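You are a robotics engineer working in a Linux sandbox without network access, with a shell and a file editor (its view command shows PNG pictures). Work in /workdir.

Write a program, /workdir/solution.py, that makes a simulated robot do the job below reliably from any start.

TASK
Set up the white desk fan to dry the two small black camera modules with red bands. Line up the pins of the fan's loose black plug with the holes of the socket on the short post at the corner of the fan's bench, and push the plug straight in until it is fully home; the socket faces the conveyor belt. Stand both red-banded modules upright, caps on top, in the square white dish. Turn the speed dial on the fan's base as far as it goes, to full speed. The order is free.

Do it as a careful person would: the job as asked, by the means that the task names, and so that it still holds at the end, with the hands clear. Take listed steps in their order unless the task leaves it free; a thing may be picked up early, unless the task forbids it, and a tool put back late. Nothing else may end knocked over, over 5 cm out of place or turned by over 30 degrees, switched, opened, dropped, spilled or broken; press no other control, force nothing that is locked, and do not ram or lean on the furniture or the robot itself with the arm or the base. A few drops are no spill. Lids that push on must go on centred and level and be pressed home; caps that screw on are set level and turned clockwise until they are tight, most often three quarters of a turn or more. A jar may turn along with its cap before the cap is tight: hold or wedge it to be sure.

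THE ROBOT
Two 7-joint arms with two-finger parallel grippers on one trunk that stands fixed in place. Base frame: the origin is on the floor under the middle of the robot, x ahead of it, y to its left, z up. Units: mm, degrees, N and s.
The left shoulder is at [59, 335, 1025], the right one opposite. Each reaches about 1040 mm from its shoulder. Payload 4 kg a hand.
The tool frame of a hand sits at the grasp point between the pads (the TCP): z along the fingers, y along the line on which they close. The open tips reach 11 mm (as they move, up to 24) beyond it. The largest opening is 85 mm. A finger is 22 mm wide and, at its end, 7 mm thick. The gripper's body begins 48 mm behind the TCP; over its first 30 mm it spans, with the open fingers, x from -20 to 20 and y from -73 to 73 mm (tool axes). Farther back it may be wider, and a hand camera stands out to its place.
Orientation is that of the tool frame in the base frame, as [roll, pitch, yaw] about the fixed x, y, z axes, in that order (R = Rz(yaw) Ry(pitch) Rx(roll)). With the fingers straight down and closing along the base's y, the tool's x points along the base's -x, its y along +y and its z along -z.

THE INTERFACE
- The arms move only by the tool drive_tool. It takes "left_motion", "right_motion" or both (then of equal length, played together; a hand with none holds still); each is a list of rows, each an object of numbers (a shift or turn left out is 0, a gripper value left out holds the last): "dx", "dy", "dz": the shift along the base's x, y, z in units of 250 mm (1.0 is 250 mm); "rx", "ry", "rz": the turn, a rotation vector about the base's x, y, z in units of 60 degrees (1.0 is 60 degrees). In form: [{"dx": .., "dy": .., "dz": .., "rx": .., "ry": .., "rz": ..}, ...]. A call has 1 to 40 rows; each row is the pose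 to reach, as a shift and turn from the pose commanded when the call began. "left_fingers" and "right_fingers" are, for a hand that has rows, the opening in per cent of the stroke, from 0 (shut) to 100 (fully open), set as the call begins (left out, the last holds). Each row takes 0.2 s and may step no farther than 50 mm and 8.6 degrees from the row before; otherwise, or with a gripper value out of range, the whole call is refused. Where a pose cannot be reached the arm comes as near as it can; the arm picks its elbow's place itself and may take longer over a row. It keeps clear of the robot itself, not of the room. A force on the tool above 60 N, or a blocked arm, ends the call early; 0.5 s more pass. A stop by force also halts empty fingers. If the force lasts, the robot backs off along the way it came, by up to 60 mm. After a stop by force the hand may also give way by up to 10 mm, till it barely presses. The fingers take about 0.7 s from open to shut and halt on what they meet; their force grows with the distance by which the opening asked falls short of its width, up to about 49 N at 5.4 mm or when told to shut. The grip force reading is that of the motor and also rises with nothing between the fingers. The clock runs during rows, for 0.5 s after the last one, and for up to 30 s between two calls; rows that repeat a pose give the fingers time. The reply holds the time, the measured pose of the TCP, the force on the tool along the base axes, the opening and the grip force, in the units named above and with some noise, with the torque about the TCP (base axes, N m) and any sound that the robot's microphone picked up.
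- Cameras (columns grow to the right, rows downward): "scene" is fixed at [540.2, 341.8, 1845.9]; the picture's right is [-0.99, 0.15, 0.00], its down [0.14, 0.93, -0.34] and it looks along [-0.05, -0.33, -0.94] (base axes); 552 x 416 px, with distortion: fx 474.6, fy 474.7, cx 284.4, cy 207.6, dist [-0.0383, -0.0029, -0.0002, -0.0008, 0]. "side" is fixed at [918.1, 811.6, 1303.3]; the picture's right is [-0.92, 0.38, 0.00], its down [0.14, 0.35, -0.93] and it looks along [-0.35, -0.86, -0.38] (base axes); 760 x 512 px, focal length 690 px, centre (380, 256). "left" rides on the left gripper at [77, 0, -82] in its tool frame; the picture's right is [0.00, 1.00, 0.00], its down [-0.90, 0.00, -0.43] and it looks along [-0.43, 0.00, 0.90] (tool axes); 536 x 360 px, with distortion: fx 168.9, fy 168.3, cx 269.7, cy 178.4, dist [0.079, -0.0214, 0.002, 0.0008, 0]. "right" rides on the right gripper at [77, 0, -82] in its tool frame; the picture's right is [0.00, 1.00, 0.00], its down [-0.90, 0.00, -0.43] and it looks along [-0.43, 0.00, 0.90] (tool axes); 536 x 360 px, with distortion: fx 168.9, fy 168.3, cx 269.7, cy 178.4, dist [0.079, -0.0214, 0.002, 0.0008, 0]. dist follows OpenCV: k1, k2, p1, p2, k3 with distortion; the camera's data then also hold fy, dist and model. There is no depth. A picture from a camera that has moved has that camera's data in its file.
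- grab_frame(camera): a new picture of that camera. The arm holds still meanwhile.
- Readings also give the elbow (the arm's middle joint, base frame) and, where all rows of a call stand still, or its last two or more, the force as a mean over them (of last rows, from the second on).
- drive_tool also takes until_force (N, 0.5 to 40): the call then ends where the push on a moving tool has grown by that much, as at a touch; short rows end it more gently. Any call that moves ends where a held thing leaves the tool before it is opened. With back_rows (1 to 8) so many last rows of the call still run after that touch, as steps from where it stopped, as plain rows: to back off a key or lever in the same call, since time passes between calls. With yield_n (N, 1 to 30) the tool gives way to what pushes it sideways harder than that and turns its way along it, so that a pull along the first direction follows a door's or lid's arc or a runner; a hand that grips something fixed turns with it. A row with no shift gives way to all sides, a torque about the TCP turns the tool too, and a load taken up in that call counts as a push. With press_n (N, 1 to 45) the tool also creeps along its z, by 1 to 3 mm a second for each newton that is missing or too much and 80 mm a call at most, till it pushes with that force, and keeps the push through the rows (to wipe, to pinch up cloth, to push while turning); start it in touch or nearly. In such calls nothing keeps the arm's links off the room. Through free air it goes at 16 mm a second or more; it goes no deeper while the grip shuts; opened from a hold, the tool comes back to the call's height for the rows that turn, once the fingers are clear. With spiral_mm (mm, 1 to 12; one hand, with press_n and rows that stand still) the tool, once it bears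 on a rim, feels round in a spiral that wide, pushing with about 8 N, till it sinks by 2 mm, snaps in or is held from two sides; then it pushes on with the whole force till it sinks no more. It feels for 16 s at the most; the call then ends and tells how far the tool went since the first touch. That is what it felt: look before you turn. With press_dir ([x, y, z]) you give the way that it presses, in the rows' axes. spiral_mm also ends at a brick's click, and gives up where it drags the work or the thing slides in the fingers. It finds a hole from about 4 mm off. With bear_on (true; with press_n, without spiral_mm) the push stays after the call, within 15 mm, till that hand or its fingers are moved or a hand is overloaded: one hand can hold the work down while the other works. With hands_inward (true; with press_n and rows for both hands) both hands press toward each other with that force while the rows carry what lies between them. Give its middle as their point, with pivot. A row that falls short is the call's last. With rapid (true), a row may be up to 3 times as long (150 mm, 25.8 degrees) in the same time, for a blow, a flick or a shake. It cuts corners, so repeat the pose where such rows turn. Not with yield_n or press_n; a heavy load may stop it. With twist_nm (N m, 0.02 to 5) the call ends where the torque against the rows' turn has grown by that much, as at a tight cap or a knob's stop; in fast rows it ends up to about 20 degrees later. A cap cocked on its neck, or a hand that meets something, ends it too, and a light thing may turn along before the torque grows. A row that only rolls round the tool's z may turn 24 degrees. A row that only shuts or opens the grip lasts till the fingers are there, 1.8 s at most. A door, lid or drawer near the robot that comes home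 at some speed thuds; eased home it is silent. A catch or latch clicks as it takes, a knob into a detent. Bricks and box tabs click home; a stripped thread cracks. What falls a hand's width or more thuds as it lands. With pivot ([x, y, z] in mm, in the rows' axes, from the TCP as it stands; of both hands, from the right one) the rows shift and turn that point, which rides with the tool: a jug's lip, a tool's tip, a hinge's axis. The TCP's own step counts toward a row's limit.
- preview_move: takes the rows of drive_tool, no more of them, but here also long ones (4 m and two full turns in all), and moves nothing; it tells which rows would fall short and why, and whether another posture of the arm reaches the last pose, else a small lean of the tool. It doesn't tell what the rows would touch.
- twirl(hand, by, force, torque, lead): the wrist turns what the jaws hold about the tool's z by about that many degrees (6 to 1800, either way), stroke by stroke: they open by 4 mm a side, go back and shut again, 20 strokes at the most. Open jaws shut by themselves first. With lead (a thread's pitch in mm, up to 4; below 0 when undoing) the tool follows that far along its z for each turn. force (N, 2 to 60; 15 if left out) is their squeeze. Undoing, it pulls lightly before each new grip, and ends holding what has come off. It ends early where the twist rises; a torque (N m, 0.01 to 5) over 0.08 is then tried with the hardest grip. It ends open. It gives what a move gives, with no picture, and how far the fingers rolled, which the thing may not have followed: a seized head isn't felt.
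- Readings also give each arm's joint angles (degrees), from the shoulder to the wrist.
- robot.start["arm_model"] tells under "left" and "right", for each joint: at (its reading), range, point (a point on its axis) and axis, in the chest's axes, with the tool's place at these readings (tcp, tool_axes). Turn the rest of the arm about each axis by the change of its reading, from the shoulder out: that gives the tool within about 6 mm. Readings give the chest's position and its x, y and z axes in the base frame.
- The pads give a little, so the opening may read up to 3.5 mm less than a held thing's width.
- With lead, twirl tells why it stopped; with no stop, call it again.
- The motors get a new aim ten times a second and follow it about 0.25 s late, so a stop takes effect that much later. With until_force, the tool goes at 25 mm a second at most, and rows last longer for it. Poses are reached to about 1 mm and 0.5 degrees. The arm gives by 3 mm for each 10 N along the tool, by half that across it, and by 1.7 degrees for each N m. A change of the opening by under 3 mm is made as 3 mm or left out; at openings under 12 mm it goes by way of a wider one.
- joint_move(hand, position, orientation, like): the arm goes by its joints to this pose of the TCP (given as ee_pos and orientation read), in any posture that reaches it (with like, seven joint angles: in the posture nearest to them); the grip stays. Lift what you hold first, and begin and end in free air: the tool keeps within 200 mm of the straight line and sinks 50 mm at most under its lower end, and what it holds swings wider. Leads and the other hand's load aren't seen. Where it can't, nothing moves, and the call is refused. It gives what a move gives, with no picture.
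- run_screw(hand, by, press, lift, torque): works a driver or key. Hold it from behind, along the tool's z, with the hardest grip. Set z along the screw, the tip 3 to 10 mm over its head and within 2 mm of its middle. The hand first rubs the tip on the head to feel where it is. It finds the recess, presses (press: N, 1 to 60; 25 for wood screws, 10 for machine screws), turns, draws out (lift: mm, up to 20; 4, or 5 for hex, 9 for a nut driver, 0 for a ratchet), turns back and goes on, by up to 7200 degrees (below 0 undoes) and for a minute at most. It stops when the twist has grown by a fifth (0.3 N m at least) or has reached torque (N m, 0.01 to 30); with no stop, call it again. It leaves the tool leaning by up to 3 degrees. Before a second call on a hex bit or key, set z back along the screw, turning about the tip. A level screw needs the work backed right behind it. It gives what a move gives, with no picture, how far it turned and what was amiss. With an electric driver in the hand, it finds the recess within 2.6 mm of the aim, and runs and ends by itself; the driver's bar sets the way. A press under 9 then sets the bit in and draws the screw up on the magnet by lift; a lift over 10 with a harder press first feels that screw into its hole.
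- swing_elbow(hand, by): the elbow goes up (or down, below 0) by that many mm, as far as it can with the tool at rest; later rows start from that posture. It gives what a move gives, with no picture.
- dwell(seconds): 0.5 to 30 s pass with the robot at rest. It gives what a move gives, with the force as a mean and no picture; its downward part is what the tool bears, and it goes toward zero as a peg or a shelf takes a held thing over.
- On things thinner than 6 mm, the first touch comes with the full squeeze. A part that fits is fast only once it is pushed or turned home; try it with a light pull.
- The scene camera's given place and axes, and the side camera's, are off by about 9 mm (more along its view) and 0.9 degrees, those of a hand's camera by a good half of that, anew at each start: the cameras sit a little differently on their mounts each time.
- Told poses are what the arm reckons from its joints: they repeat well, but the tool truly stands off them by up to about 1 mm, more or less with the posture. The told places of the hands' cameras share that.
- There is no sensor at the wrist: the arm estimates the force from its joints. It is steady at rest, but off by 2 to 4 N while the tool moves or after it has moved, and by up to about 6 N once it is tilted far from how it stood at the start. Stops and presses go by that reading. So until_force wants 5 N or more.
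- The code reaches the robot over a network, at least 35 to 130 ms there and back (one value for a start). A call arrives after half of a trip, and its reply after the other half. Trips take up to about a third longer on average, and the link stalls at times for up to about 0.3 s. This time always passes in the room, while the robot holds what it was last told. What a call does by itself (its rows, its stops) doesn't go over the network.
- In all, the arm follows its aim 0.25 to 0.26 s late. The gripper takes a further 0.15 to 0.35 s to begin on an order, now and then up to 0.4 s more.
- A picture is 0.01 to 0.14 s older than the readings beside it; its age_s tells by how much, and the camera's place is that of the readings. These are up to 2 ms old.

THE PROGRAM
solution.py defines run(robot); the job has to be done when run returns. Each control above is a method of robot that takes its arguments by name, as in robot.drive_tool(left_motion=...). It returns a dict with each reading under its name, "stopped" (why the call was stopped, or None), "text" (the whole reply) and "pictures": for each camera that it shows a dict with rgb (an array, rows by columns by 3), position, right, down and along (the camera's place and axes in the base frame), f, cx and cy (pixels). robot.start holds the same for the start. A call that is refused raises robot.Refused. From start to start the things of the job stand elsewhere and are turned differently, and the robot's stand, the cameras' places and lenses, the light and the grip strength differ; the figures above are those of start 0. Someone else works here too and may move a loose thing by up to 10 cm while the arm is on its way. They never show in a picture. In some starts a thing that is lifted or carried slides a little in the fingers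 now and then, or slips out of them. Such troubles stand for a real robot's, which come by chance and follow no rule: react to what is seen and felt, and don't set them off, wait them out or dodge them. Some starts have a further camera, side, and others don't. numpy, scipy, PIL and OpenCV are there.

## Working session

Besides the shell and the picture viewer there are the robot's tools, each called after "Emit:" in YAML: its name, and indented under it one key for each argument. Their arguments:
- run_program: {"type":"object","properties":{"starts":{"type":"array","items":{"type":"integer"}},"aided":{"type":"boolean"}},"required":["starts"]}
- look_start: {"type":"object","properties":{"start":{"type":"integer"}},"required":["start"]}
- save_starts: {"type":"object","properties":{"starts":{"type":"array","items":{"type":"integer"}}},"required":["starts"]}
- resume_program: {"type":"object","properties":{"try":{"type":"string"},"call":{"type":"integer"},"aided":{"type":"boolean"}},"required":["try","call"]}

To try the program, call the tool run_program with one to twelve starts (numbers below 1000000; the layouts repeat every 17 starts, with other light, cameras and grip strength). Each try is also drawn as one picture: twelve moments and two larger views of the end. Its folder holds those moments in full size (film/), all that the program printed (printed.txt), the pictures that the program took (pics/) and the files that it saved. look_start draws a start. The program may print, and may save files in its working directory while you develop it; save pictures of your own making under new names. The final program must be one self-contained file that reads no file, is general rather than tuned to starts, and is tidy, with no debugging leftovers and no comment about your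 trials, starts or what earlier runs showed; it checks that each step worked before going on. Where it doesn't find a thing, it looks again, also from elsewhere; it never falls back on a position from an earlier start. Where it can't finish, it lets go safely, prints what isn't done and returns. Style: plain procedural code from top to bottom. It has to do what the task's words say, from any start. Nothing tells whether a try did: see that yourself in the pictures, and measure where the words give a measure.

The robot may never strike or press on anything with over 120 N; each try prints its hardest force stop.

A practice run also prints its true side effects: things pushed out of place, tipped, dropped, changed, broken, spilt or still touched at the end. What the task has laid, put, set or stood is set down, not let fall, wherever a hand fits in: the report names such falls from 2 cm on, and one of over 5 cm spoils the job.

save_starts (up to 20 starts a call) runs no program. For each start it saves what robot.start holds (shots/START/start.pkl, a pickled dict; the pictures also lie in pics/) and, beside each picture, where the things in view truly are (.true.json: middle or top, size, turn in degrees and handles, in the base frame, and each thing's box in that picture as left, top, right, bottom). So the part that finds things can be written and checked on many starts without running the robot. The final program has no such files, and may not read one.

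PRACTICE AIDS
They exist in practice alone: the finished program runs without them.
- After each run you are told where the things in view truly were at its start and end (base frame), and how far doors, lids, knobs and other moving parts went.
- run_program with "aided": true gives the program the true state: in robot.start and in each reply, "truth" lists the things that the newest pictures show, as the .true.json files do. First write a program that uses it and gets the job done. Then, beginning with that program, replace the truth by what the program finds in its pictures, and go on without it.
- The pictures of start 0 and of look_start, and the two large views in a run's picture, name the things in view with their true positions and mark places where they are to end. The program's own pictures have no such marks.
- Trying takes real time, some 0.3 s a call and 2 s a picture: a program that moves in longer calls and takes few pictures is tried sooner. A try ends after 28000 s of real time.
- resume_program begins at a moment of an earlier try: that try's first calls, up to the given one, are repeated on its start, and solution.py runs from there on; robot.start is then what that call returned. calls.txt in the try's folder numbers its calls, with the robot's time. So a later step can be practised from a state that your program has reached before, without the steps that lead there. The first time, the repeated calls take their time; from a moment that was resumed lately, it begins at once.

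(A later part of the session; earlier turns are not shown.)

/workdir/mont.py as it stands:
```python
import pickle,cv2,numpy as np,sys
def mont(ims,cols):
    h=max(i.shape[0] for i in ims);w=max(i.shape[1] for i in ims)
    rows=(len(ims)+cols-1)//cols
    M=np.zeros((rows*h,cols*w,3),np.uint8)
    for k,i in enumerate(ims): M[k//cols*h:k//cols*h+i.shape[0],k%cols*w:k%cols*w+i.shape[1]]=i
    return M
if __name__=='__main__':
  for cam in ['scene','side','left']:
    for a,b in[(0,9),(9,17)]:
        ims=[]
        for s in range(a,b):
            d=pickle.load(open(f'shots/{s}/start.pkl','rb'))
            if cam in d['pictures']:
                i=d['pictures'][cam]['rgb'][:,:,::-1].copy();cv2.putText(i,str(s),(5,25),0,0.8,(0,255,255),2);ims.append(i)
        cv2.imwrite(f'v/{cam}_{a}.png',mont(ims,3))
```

View /workdir/v/scene_0.png

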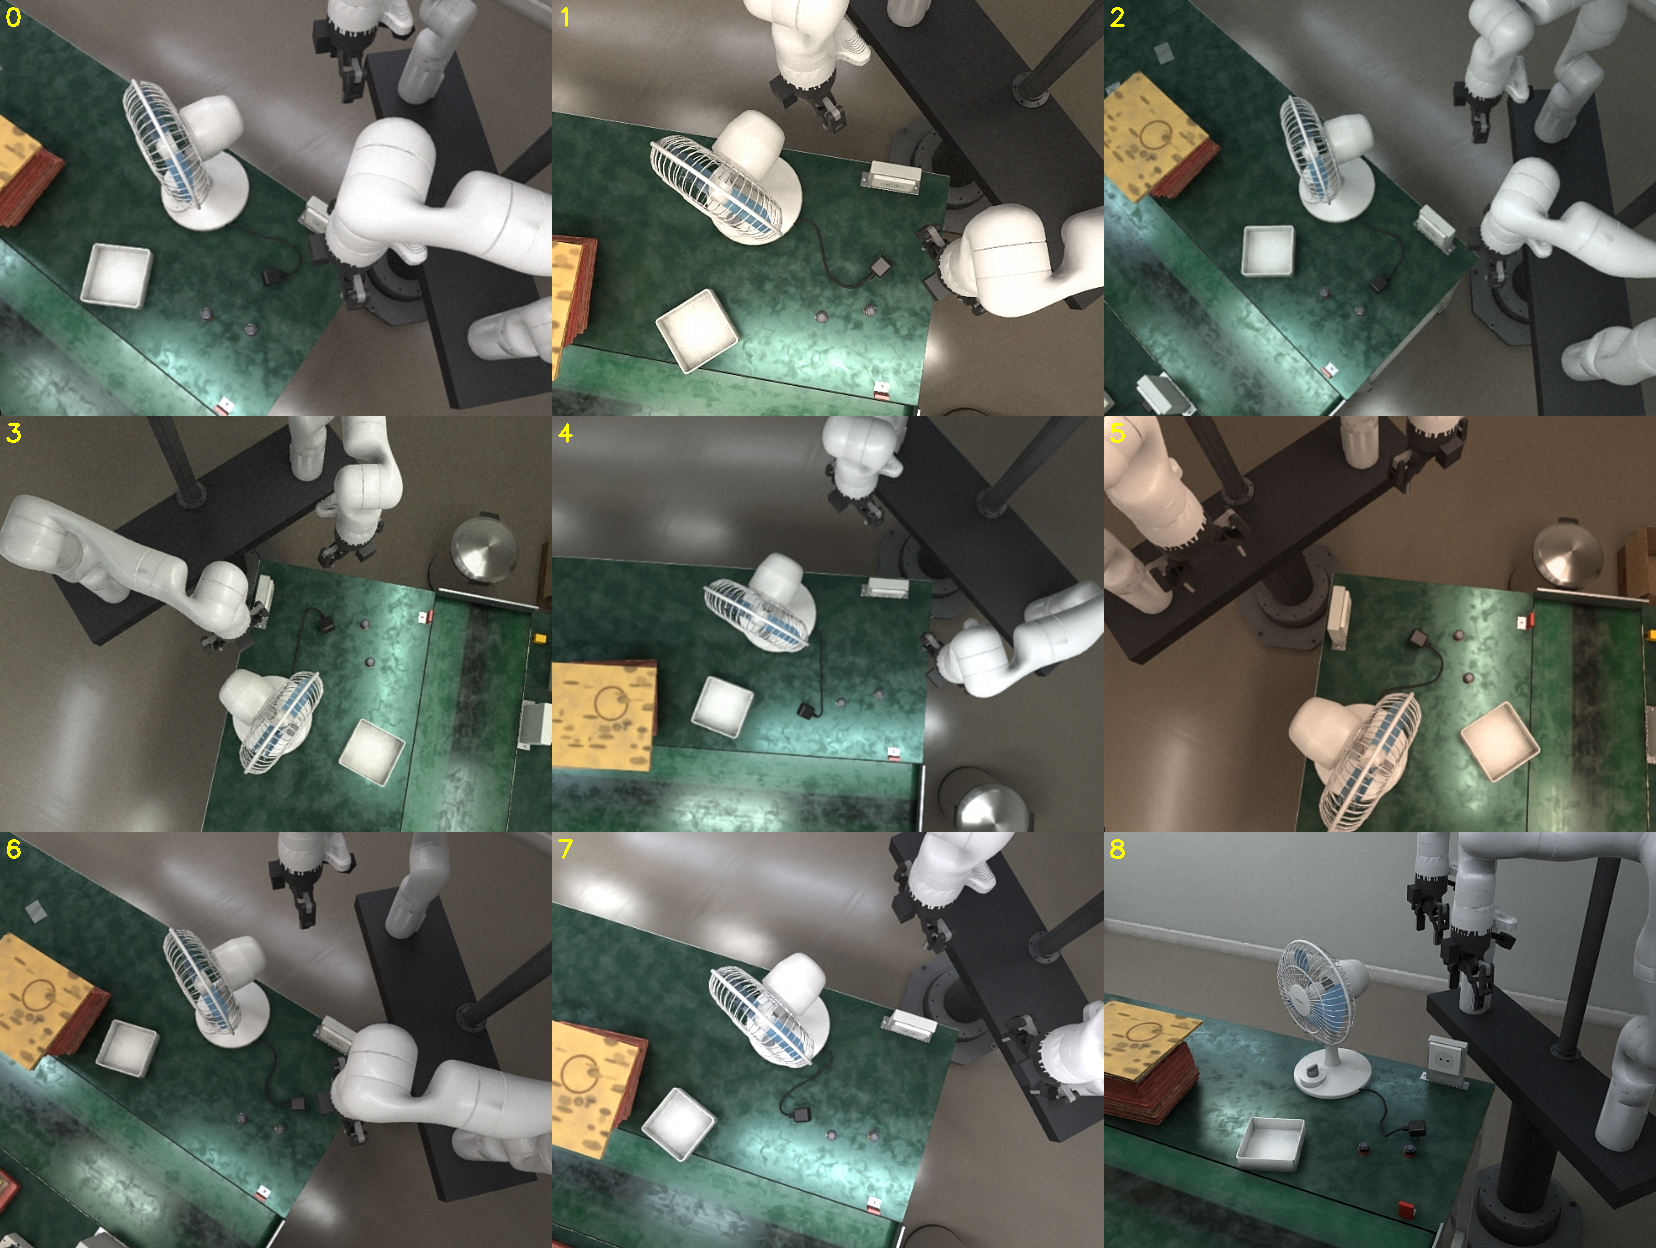

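View /workdir/v/side_0.png

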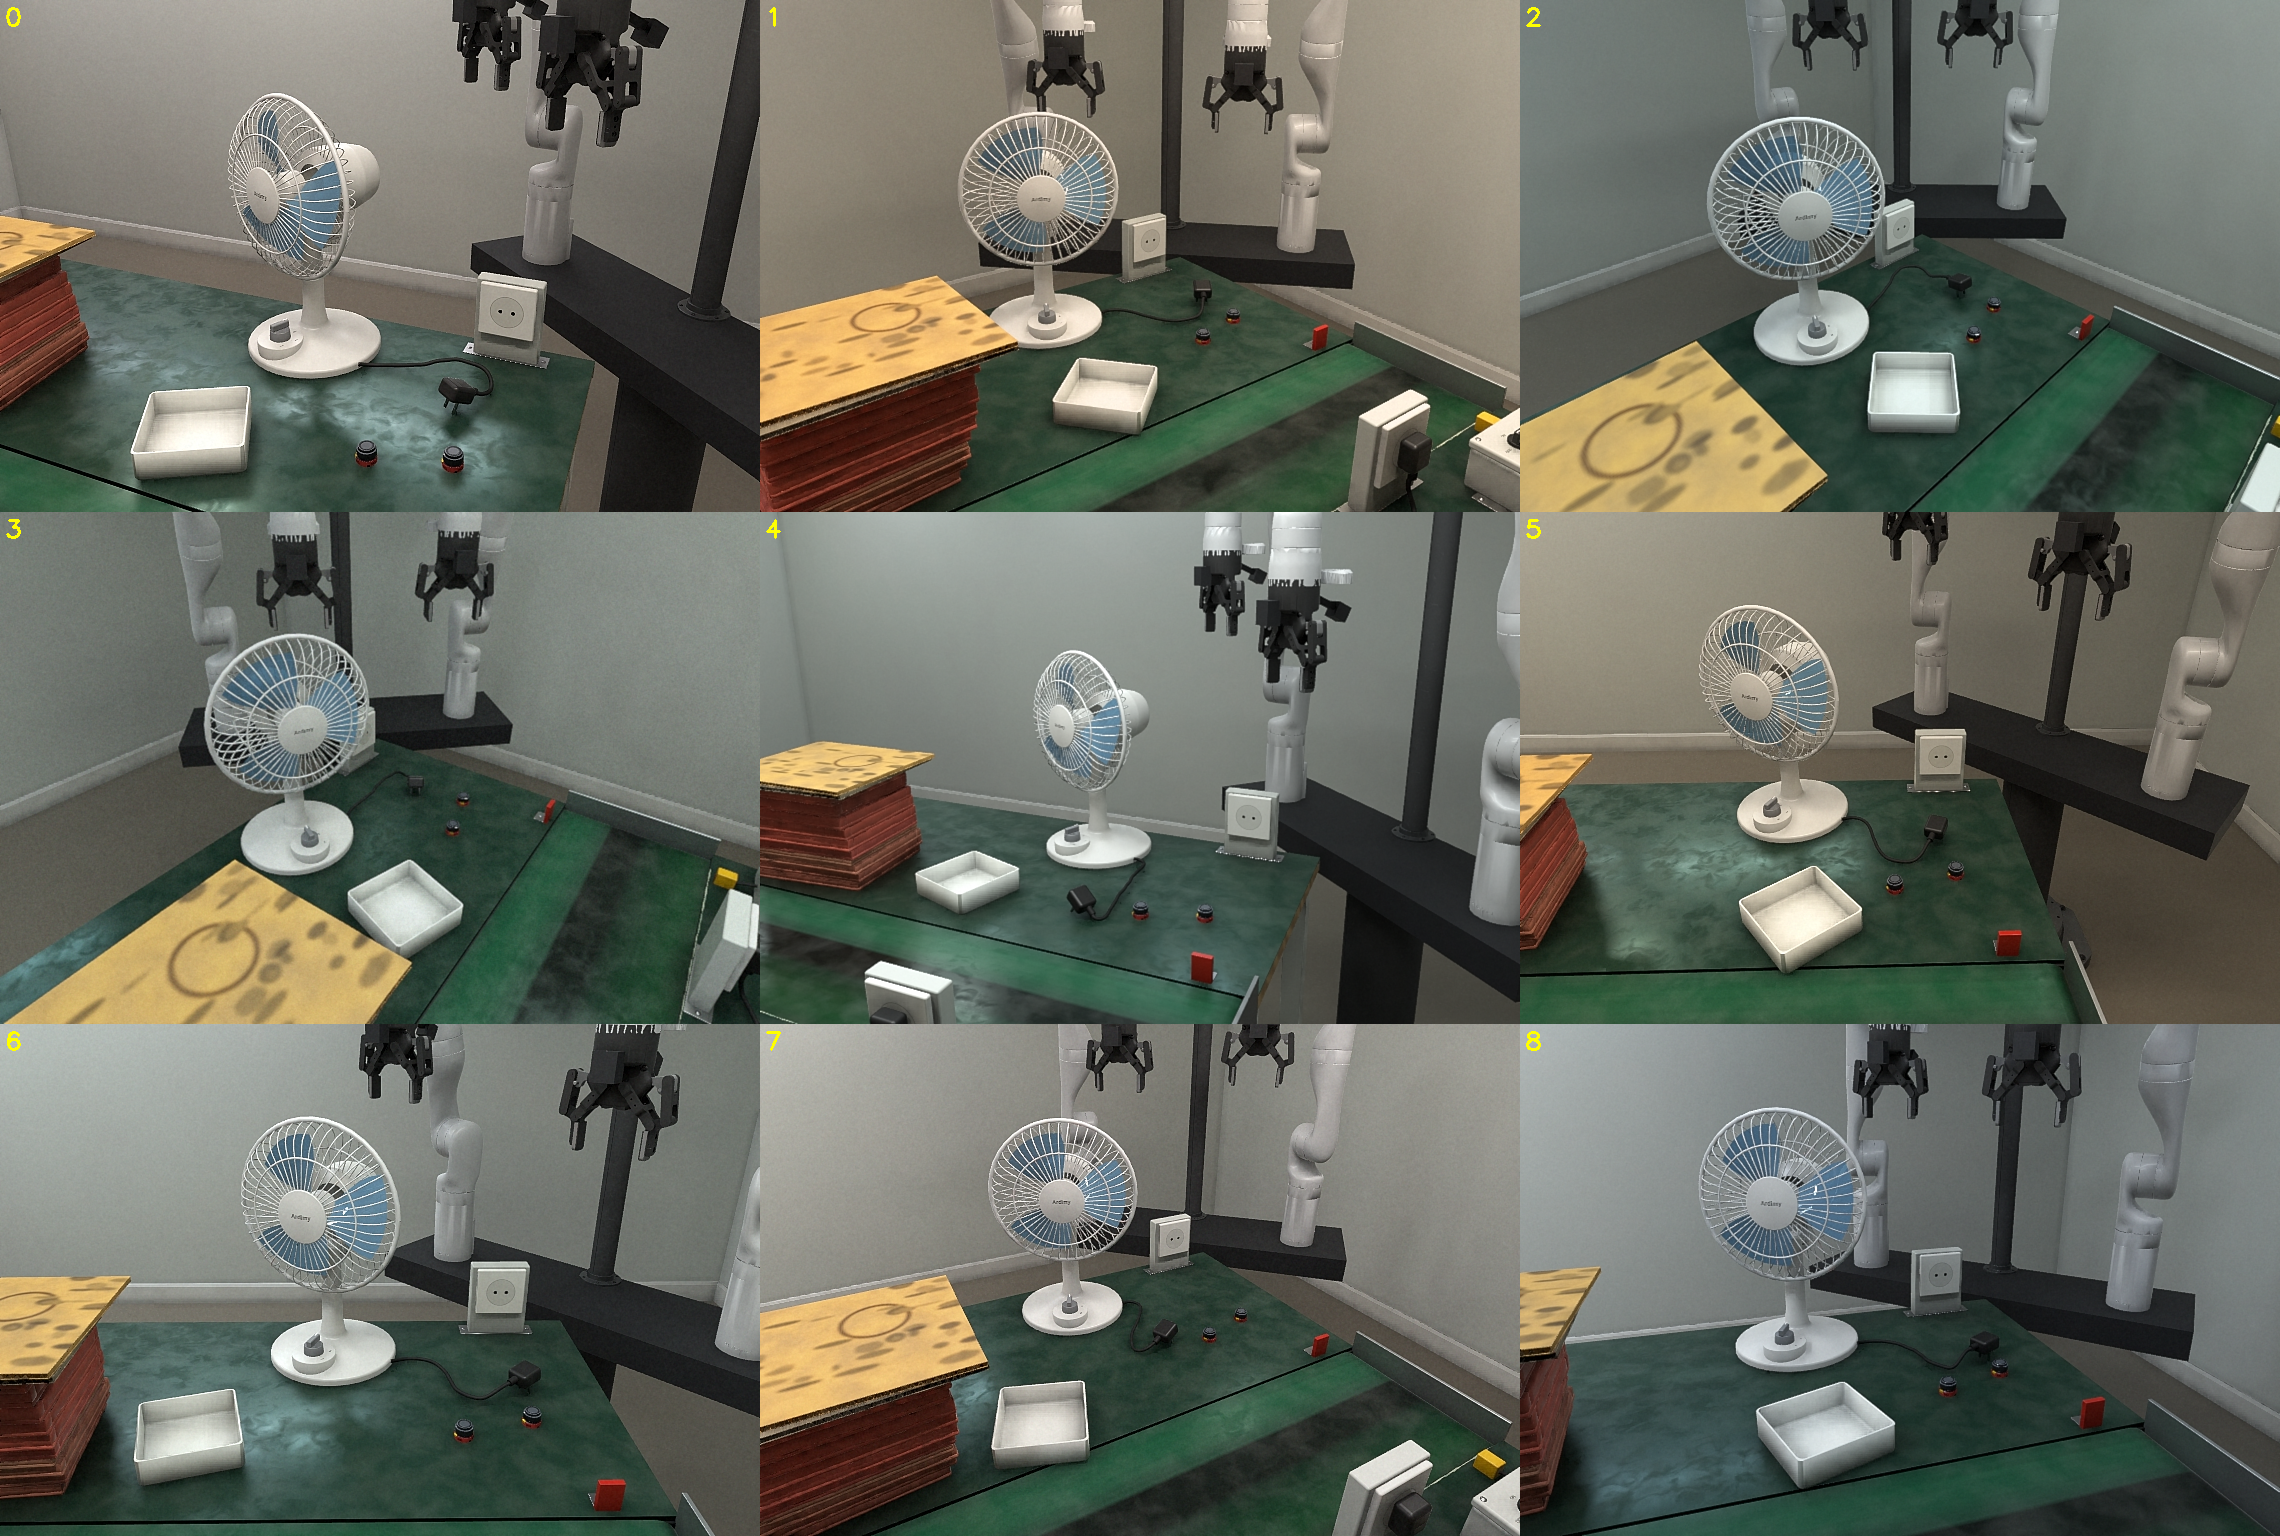

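View /workdir/v/side_9.png

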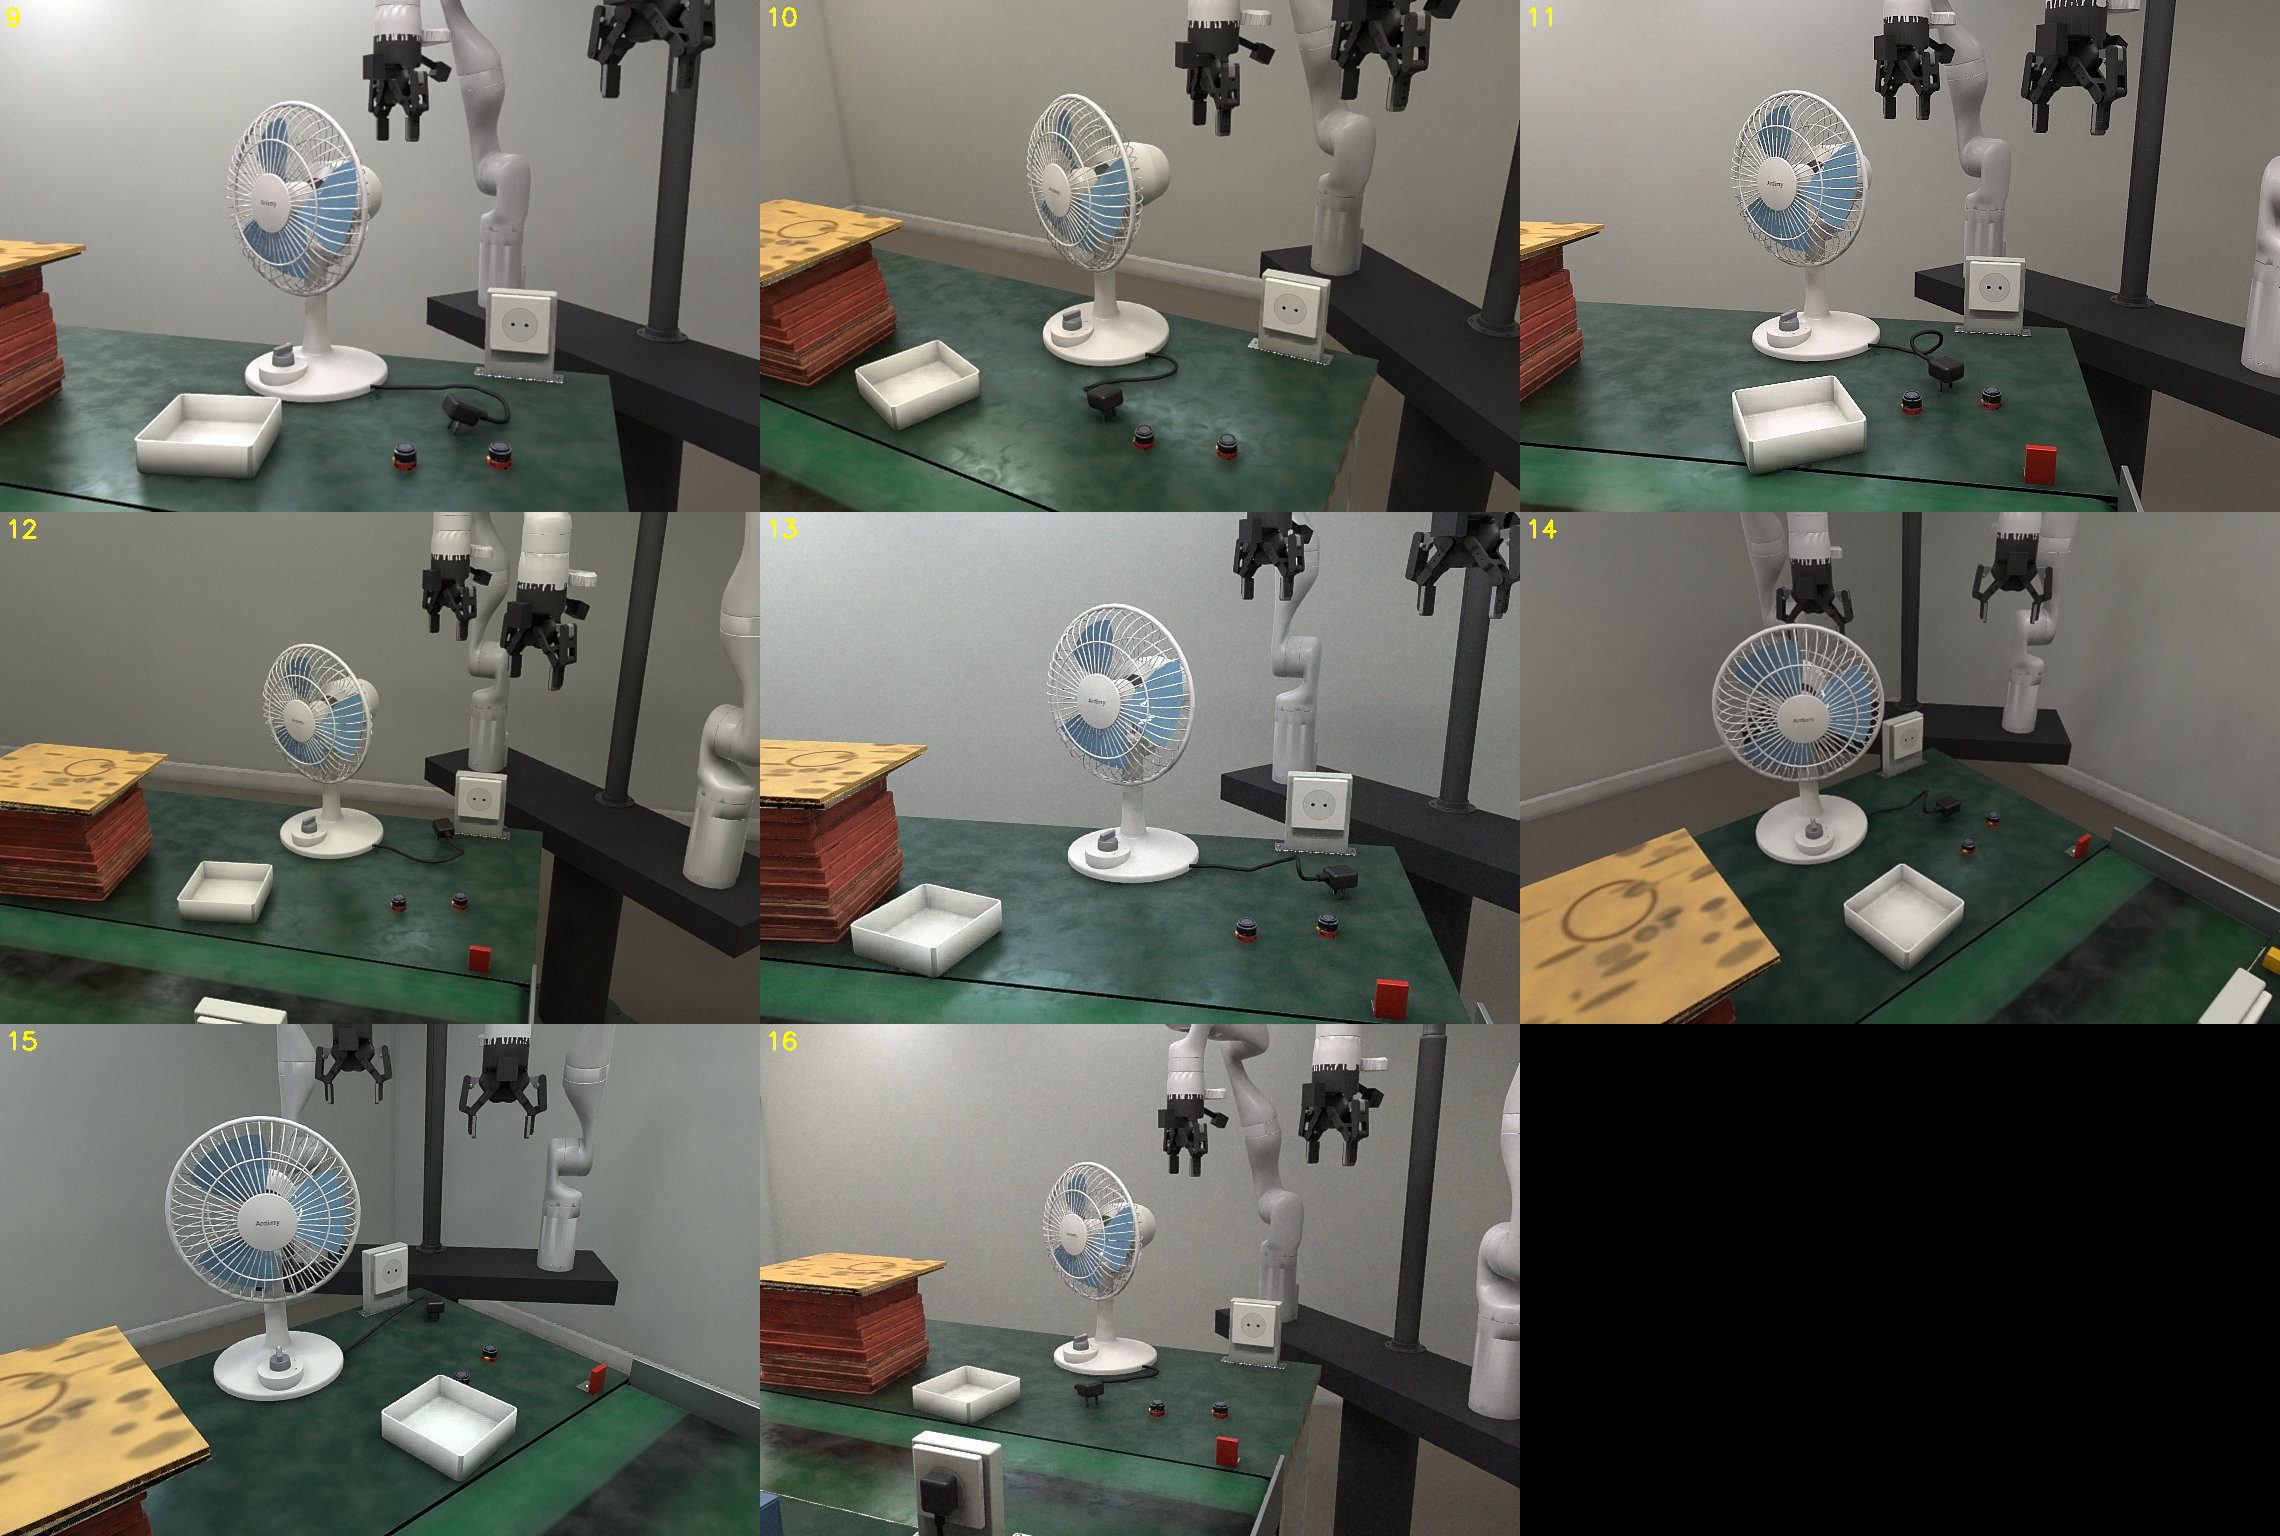

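```bash
cd /workdir; cat > crops.py <<'E'
import pickle,cv2,numpy as np,json
from mont import mont
ims=[]
for name,ss in [('desk fan plug',[0,9,10,11,13,4,6,8,5,7]),('desk fan speed dial',[0,9,15,13,2]),('red-banded reject module',[0,9,13]),('socket',[0,9])]:
  for s in ss:
    d=pickle.load(open(f'shots/{s}/start.pkl','rb'))
    t=[t for t in json.load(open(f'shots/{s}/pics/000_side.true.json'))['things'] if t['name']==name][0]
    b=t['box'];c=((b[0]+b[2])/2,(b[1]+b[3])/2)
    w={'socket':110,'red-banded reject module':44}.get(name,70)
    i=cv2.getRectSubPix(d['pictures']['side']['rgb'][:,:,::-1].copy(),(w,w),(round(c[0])+.5,round(c[1])+.5))
    i=cv2.resize(i,(280,280),interpolation=cv2.INTER_CUBIC)
    if 'plug' in name or 'module' in name: i=(255*(i/255.)**0.6).astype(np.uint8)
    cv2.putText(i,f"{s} y{t.get('yaw')} t{t.get('tilt')}",(5,15),0,0.5,(0,255,255),1);ims.append(i)
cv2.imwrite('v/c.png',mont(ims,5))
E
python3 crops.py
```

```text
(no output)
```

View /workdir/v/c.png

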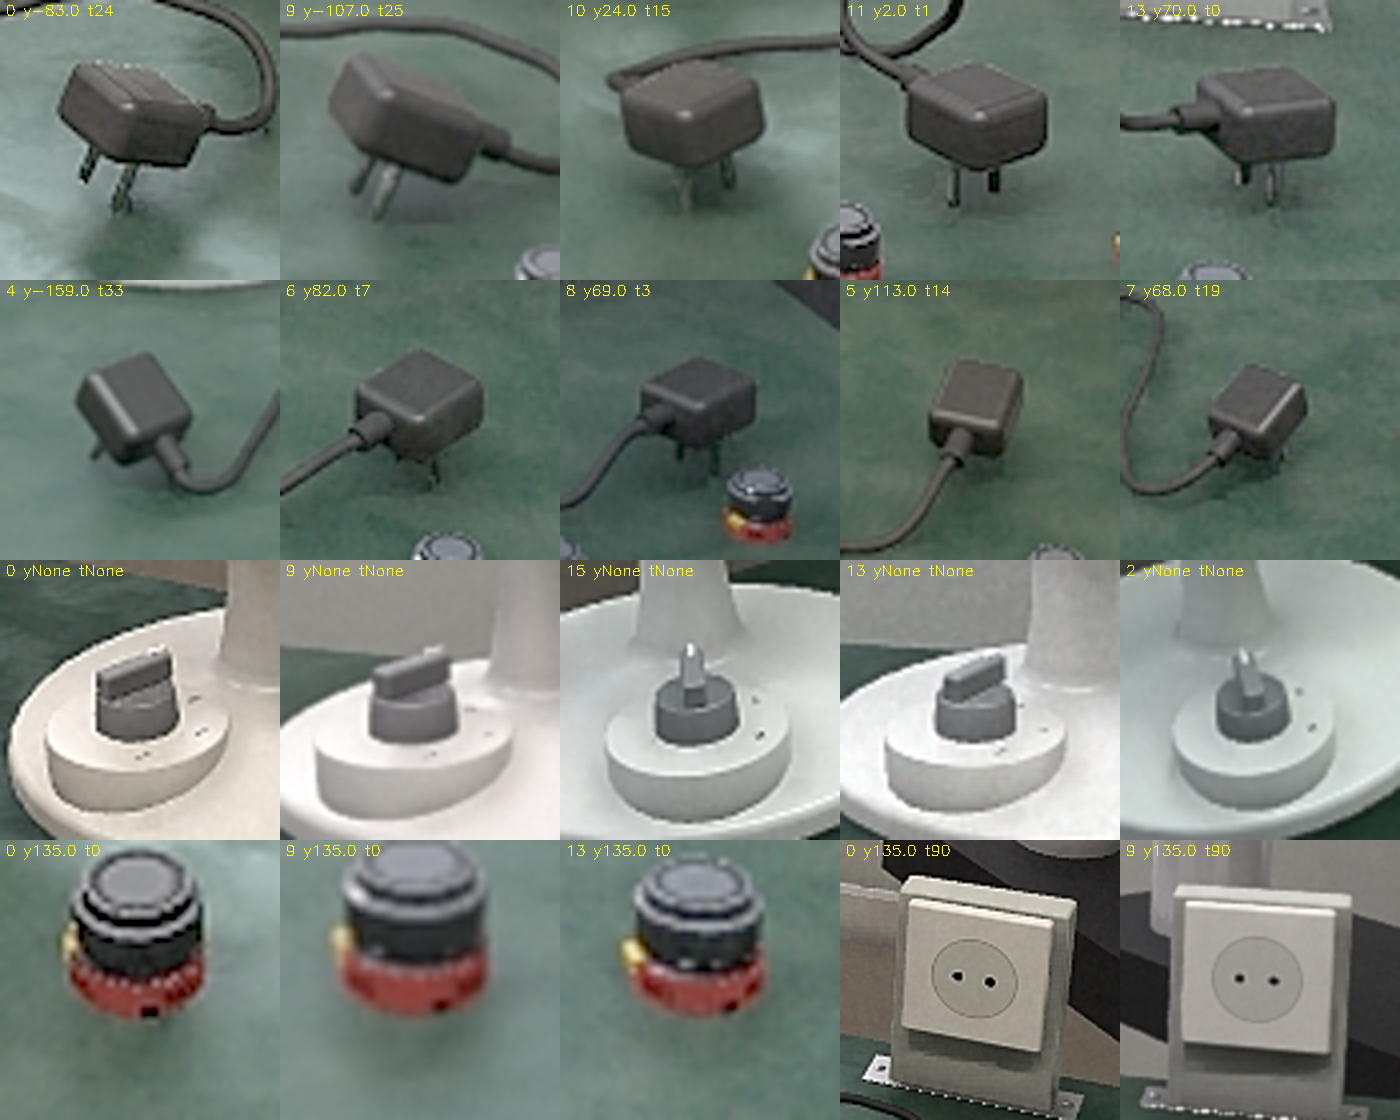

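```bash
cd /workdir; cat > lib0.py <<'E'
import numpy as np, cv2, pickle, time
from scipy.spatial.transform import Rotation as Rot
from scipy.optimize import least_squares
A=np.array
def unit(v):
    v=A(v,float); return v/np.linalg.norm(v)
def rotv(v): return Rot.from_rotvec(v).as_matrix()
def pose(r,h='left'):
    return A(r[h+'_ee_pos'],float), Rot.from_euler('xyz',r[h+'_orientation'],degrees=True).as_matrix()
def tool(az,pitch,roll=0):
    """z points along azimuth az, pitch below level; x (camera side) is up/ahead"""
    a,p=np.radians([az,pitch])
    z=A([np.cos(a)*np.cos(p),np.sin(a)*np.cos(p),-np.sin(p)])
    x=A([np.cos(a)*np.sin(p),np.sin(a)*np.sin(p),np.cos(p)])
    return np.column_stack([x,np.cross(z,x),z])@rotv([0,0,np.radians(roll)])
def fk(start,q,h='left'):
    m=start['arm_model'][h]; c=A(start['chest position'])
    R=np.eye(3);t=np.zeros(3);P=[];Ax=[]
    for i in range(7):
        p=A(m['point'][i])+c;a=unit(m['axis'][i])
        P.append(R@p+t);Ax.append(R@a)
        Ri=rotv(a*np.radians(q[i]-m['at'][i]))
        t=t+R@(p-Ri@p);R=R@Ri
    return R@(A(m['tcp'])+c)+t, R@A(m['tool_axes']).T, A(P), A(Ax)
def ik(start,p,R,q0,h='left',it=60):
    q=A(q0,float);rg=A(start['arm_model'][h]['range'])
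    for _ in range(it):
        t,Rt,P,Ax=fk(start,q,h)
        e=np.r_[p-t,300*Rot.from_matrix(R@Rt.T).as_rotvec()]
        if np.linalg.norm(e)<0.3:break
        J=np.vstack([np.cross(Ax,t-P).T,300*Ax.T])
        dq=np.degrees(J.T@np.linalg.solve(J@J.T+100*np.eye(6),e))
        dq*=min(1,15/np.abs(dq).max())
        q=np.clip(q+dq,rg[:,0]+2,rg[:,1]-2)
    return q,np.linalg.norm(e)
LOG=[]
def rows_to(p0,R0,p,R,step=30,ang=6,hold=0):
    d=p-p0;w=Rot.from_matrix(R@R0.T).as_rotvec(degrees=True)
    n=int(max(1,np.ceil(np.linalg.norm(d)/step),np.ceil(np.linalg.norm(w)/ang)))
    f=list(np.arange(1,n+1)/n)+[1]*hold
    return [dict(zip(['dx','dy','dz','rx','ry','rz'],map(float,np.r_[d*k/250,w*k/60]))) for k in f]
def show(r,h='left',tag=''):
    print(tag,'t',r['time'],r[h+'_ee_pos'],r[h+'_orientation'],'F',r[h+'_wrist_force'],'M',r[h+'_moment'],'w',r[h+'_width'],r[h+'_gripper_force'],'q',r[h+'_joint angles'],'el',r[h+'_elbow'],'stop',r['stopped'],list(r.get('pictures',{})))
E
cat lib0.py > solution.py; cat >> solution.py <<'E'
def run(robot):
    S={'r':robot.start}
    def go(p,R,h='left',fingers=None,**k):
        p0,R0=pose(S['r'],h)
        if fingers is not None:k[h+'_fingers']=fingers
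        S['r']=robot.drive_tool(**{h+'_motion':rows_to(p0,R0,A(p,float),R)},**k); show(S['r'],h)
    def snap(tag,cam='left'):
        r=robot.grab_frame(camera=cam); LOG.append((tag,cam,r)); return r
    T={}
    for t in robot.start['truth'] if isinstance(robot.start['truth'],list) else robot.start['truth']['things']: T.setdefault(t['name'],[]).append(t)
    sock=A(T['socket'][0]['centre']);plug=A(T['desk fan plug'][0]['centre']);mod=A(T['red-banded reject module'][0]['centre'])
    go([480,200,1050],tool(180,90)); print(S['r']['text']); r=snap('a'); print(r['text'],r.keys())
    go([480,200,1000],tool(250,90)); snap('b')
    go([480,200,1000],tool(340,90)); snap('c')
    go([480,200,950],tool(340,60)); snap('d')
    go(mod+[-20,10,80],tool(340,60)); snap('e')
    go(mod+[-20,10,80],tool(340,60),fingers=40); snap('e2')
    go(mod+[-20,10,80],tool(340,60),fingers=0); snap('e3'); snap('e3s','side')
    go(plug+[0,0,130],tool(300,90),fingers=100); snap('f')
    go(plug+[0,0,70],tool(270,90)); snap('g')
    go(plug+[0,0,130],tool(225,90)); snap('h')
    n=unit([1,1,0])
    go(sock+n*140+[0,0,80],tool(225,45)); snap('i')
    go(sock+n*80+[0,0,20],tool(225,30)); snap('j');snap('js','side')
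    go(sock+n*50+[0,0,0],tool(225,10)); snap('k');snap('ks','side');snap('kr','right')
    go(sock+n*140+[0,0,120],tool(225,45))
    dial=A(T['desk fan speed dial'][0]['centre'])
    go(dial+[-80,220,130],tool(290,35)); snap('l')
    go(dial+[-40,110,50],tool(290,22)); snap('m');snap('ms','side')
    pickle.dump(LOG,open('log.pkl','wb'))
E
```

```text
(no output)
```

Emit:
run_program:
  starts: [0]
  aided: true

```text
start 0: the program ran to its end; ended at 34 s after 36 calls; force stops 0; side effects: none; picture: runs/002_start0/film.png
truly, at the start (base frame, mm): desk fan plug middle [523.0, 122.0, 780.0], turned -83.0 degrees; socket middle [387.0, 34.0, 845.0], turned 135.0 degrees; red-banded reject module middle [672.0, 177.0, 770.0], turned 135.0 degrees; weighing dish top [857.0, 65.0, 763.0], turned 74.0 degrees; red-banded reject module middle [580.0, 226.0, 770.0], turned 135.0 degrees; desk fan speed dial middle [705.0, -98.0, 807.0], turned to 0.0 degrees (shut 0.0, open 120.0); desk fan vanes middle [678.0, -108.0, 1025.0], turned to -0.0 degrees (shut 0.0, open 180.0); round cap middle [580.0, 226.0, 777.0], turned 135.0 degrees; desk fan middle [639.0, -122.0, 959.0], turned 110.0 degrees; desk fan cord middle [507.0, 46.0, 774.0]; round cap middle [672.0, 177.0, 777.0], turned 135.0 degrees
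truly, at the end (base frame, mm): desk fan plug middle [523.0, 122.0, 780.0], turned -83.0 degrees; socket middle [387.0, 34.0, 845.0], turned 135.0 degrees; red-banded reject module middle [672.0, 177.0, 770.0], turned 135.0 degrees; weighing dish top [857.0, 65.0, 763.0], turned 74.0 degrees; red-banded reject module middle [580.0, 226.0, 770.0], turned 135.0 degrees; desk fan speed dial middle [705.0, -98.0, 807.0], turned to 0.0 degrees (shut 0.0, open 120.0); desk fan middle [639.0, -122.0, 959.0], turned 110.0 degrees; desk fan cord middle [507.0, 46.0, 774.0]; round cap middle [672.0, 177.0, 777.0], turned 135.0 degrees; desk fan vanes middle [678.0, -108.0, 1025.0], turned to -0.0 degrees (shut 0.0, open 180.0); weighing dish middle [857.0, 65.0, 780.0], turned 74.0 degrees; round cap middle [580.0, 226.0, 777.0], turned 135.0 degrees
truly, parts that move: desk fan speed dial turns from 0 (shut) to 120 (open) degrees: 0 at the start, 0 to 0 on the way, 0 at the end; desk fan vanes turns from 0 (shut) to 180 (open) degrees: -0 at the start, -0 to -0 on the way, -0 at the end
95.1, 1419.1] stop None []
 t 10.4 [479.9, 200.5, 950.1] [-179.9, -30.1, -20.2] F [1.0, -1.3, -1.3] M [-0.02, 0.01, 0.06] w 85.1 0.2 q [11.1, 8.8, -4.9, 126.4, -5.4, 14.9, 9.3] el [124.0, 323.1, 1441.1] stop None []
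 t 12.7 [651.6, 186.9, 849.0] [-179.9, -29.9, -20.1] F [0.6, 0.1, -0.7] M [-0.07, 0.11, -0.06] w 85.1 0.0 q [7.3, 37.6, -5.9, 102.9, -4.8, 10.1, 13.6] el [315.0, 303.0, 1358.0] stop None []
 t 14.1 [651.9, 186.9, 851.2] [-179.9, -30.0, -19.7] F [0.5, -0.4, -1.2] M [0.05, 0.1, -0.05] w 34.0 0.1 q [7.8, 37.4, -5.4, 102.9, -5.0, 10.1, 13.1] el [313.1, 301.1, 1360.0] stop None []
 t 15.4 [652.4, 187.2, 849.6] [179.7, -30.1, -20.0] F [0.6, -1.5, -1.4] M [0.18, 0.06, -0.01] w 0.0 38.7 q [6.5, 37.7, -6.7, 102.9, -4.8, 9.9, 13.9] el [315.0, 305.8, 1358.1] stop None []
 t 18.0 [522.5, 121.6, 909.7] [-179.7, 0.0, -60.2] F [1.7, 0.6, -1.6] M [0.0, 0.34, -0.06] w 85.1 0.0 q [16.7, 34.5, -12.3, 85.7, 8.3, 60.5, 29.3] el [288.9, 266.9, 1372.1] stop None []
 t 19.7 [523.2, 122.8, 850.4] [179.7, -0.1, -89.7] F [0.7, 0.4, 0.1] M [0.05, 0.16, 0.01] w 85.1 0.1 q [12.1, 40.3, -19.2, 89.2, 15.1, 53.3, 53.5] el [325.8, 279.0, 1346.8] stop None []
 t 22.0 [523.2, 121.2, 909.5] [-179.9, 0.0, -135.0] F [1.3, 1.5, -1.3] M [-0.12, 0.14, -0.04] w 85.1 0.1 q [5.6, 37.8, -31.4, 85.0, 20.9, 63.0, 93.9] el [314.7, 312.1, 1359.0] stop None []
 t 24.3 [486.0, 133.3, 925.9] [-179.9, -44.9, -134.9] F [1.9, 1.0, -0.6] M [0.02, 0.46, -0.04] w 85.1 0.0 q [-17.0, 56.2, -45.2, 72.0, -3.6, 83.9, 116.3] el [390.3, 437.8, 1262.9] stop None []
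 t 25.6 [443.8, 90.3, 864.5] [-179.8, -60.0, -135.6] F [0.0, 2.7, 0.2] M [-0.08, 0.18, 0.4] w 85.1 0.1 q [-17.4, 68.7, -46.9, 76.4, -8.0, 78.8, 121.0] el [429.9, 453.9, 1181.9] stop None []
 t 27.2 [422.2, 69.1, 845.1] [178.7, -80.0, -133.8] F [0.1, 1.0, -0.3] M [0.08, 0.2, 0.19] w 85.1 0.1 q [-18.1, 83.6, -49.3, 72.0, -13.6, 84.9, 125.0] el [454.8, 466.8, 1077.0] stop None []
 t 29.3 [485.3, 133.8, 965.1] [-179.5, -44.9, -135.2] F [0.0, 0.8, -1.9] M [-0.14, 0.15, 0.17] w 85.1 0.0 q [-17.8, 53.7, -47.4, 70.0, -4.2, 87.7, 114.0] el [378.0, 440.0, 1278.0] stop None []
 t 32.1 [625.9, 121.8, 936.6] [179.5, -54.9, -69.6] F [-0.2, -0.7, -2.1] M [-0.28, -0.02, -0.07] w 85.1 0.1 q [-32.5, 51.1, -49.0, 96.7, -34.1, 29.0, 101.0] el [329.0, 511.2, 1293.0] stop None []
 t 33.8 [664.9, 11.8, 856.7] [-179.7, -67.9, -70.5] F [0.2, 0.5, -1.1] M [-0.24, -0.07, -0.26] w 85.1 0.1 q [-27.2, 79.3, -63.2, 91.5, -33.0, 11.0, 116.6] el [423.0, 525.8, 1107.9] stop None []
```

```bash
cd /workdir; ls runs/002_start0 runs/002_start0/pics | head -40; head -c 2600 runs/002_start0/printed.txt; cat > vlog.py <<'E'
import pickle,sys,cv2
from mont import mont
L=pickle.load(open(sys.argv[1],'rb'))
tags=sys.argv[2].split(',')
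ims=[]
for t,c,r in L:
    if t in tags:
        i=r['pictures'][c]['rgb'][:,:,::-1].copy();cv2.putText(i,t,(5,25),0,0.8,(0,255,255),2);ims.append(i)
cv2.imwrite('v/c.png',mont(ims,int(sys.argv[3])))
E
python3 vlog.py runs/002_start0/log.pkl a,b,c,d,e,e2,e3,f,g,h,i,j,k,l,m 3
```

```text
runs/002_start0:
calls.txt
film
film.png
log.pkl
pics
printed.txt
solution.py

runs/002_start0/pics:
000_left.json
000_left.png
000_right.json
000_right.png
000_scene.json
000_scene.png
000_side.json
000_side.png
002_left.json
002_left.png
004_left.json
004_left.png
007_left.json
007_left.png
009_left.json
009_left.png
011_left.json
011_left.png
014_left.json
014_left.png
016_left.json
016_left.png
017_side.json
017_side.png
019_left.json
019_left.png
022_left.json
022_left.png
024_left.json
024_left.png
 t 1.4 [480.4, 199.6, 1049.2] [-179.9, -0.1, 180.0] F [1.1, -0.1, -1.7] M [0.0, 0.19, 0.02] w 85.1 0.1 q [-6.5, 22.0, -34.8, 82.7, 12.5, 79.3, 151.3] el [213.0, 354.1, 1416.1] stop None []
time: 1.4
left_ee_pos: [480.4, 199.6, 1049.2]
left_orientation: [-179.9, -0.1, 180.0]
left_wrist_force: [1.1, -0.1, -1.7]
left_moment: [0.0, 0.19, 0.02]
left_width: 85.1
left_gripper_force: 0.1
left_joint angles: [-6.5, 22.0, -34.8, 82.7, 12.5, 79.3, 151.3]
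left_elbow: [213.0, 354.1, 1416.1]
right_ee_pos: [355.7, -122.5, 1160.5]
right_orientation: [-179.7, 0.0, -179.8]
right_wrist_force: [0.8, 0.2, 0.0]
right_moment: [-0.08, 0.16, 0.03]
right_width: 85.1
right_gripper_force: 0.0
right_joint angles: [34.3, 6.7, -0.8, 78.3, 0.3, 95.2, 145.1]
right_elbow: [103.0, -306.9, 1443.1]
left joints allow a turn about the tool's z of: [70.0, -350.0]
chest position: [0.3, -0.2, 1024.9]
chest axes: [[1.0, 0.0, -0.0001], [0.0, 1.0, 0.0], [0.0001, 0.0, 1.0]]
taken dict_keys(['stopped', 'text', 'taken', 'truth', 'pictures'])
 t 4.6 [479.9, 200.7, 1000.7] [179.8, 0.1, -110.0] F [0.5, -0.4, -0.2] M [0.2, 0.25, 0.01] w 85.1 0.0 q [3.2, 21.7, -19.7, 89.5, 7.7, 70.3, 85.8] el [214.2, 327.0, 1416.8] stop None []
 t 8.5 [480.0, 199.4, 1000.3] [-179.9, 0.1, -20.0] F [0.9, 0.8, -1.0] M [-0.24, 0.09, -0.07] w 85.1 0.0 q [16.0, 20.3, -1.7, 90.1, 0.7, 69.7, 2.2] el [201.9, 295.1, 1419.1] stop None []
 t 10.4 [479.9, 200.5, 950.1] [-179.9, -30.1, -20.2] F [1.0, -1.3, -1.3] M [-0.02, 0.01, 0.06] w 85.1 0.2 q [11.1, 8.8, -4.9, 126.4, -5.4, 14.9, 9.3] el [124.0, 323.1, 1441.1] stop None []
 t 12.7 [651.6, 186.9, 849.0] [-179.9, -29.9, -20.1] F [0.6, 0.1, -0.7] M [-0.07, 0.11, -0.06] w 85.1 0.0 q [7.3, 37.6, -5.9, 102.9, -4.8, 10.1, 13.6] el [315.0, 303.0, 1358.0] stop None []
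 t 14.1 [651.9, 186.9, 851.2] [-179.9, -30.0, -19.7] F [0.5, -0.4, -1.2] M [0.05, 0.1, -0.05] w 34.0 0.1 q [7.8, 37.4, -5.4, 102.9, -5.0, 10.1, 13.1] el [313.1, 301.1, 1360.0] stop None []
 t 15.4 [652.4, 187.2, 849.6] [179.7, -30.1, -20.0] F [0.6, -1.5, -1.4] M [0.18, 0.06, -0.01] w 0.0 38.7 q [6.5, 37.7, -6.7, 102.9, -4.8, 9.9, 13.9] el [315.0, 305.8, 1358.1] stop None []
 t 18.0 [522.5, 121.6, 909.7] [-179.7, 0.0, -60.2] F [1.7, 0.6, -1.6] M [0.0, 0.34, -0.06] w 85.1 0.0 q [16.7, 34.5, -12.3, 85.7, 8.3, 60.5, 29.3] el [288.9, 266.9, 1372.1] stop None []
 t 19.7 [523.2, 122.8, 850.4] [179.7, -0.1, -89.7] F [0.7, 0.4, 0.1] M [0.05, 0.16, 0.01] w 85.1 0.1 q [12.1, 40.3, -19.2, 89.2, 15.1, 53.3, 53.5] el [325.8, 279.0, 1346.8] stop None []
 t 22.0 [523.2, 121.2, 909.5] [-179.9, 0.0, -135.0] F [1.3, 1.5, -1.3] M [-0.12, 0.14, -0.04
```

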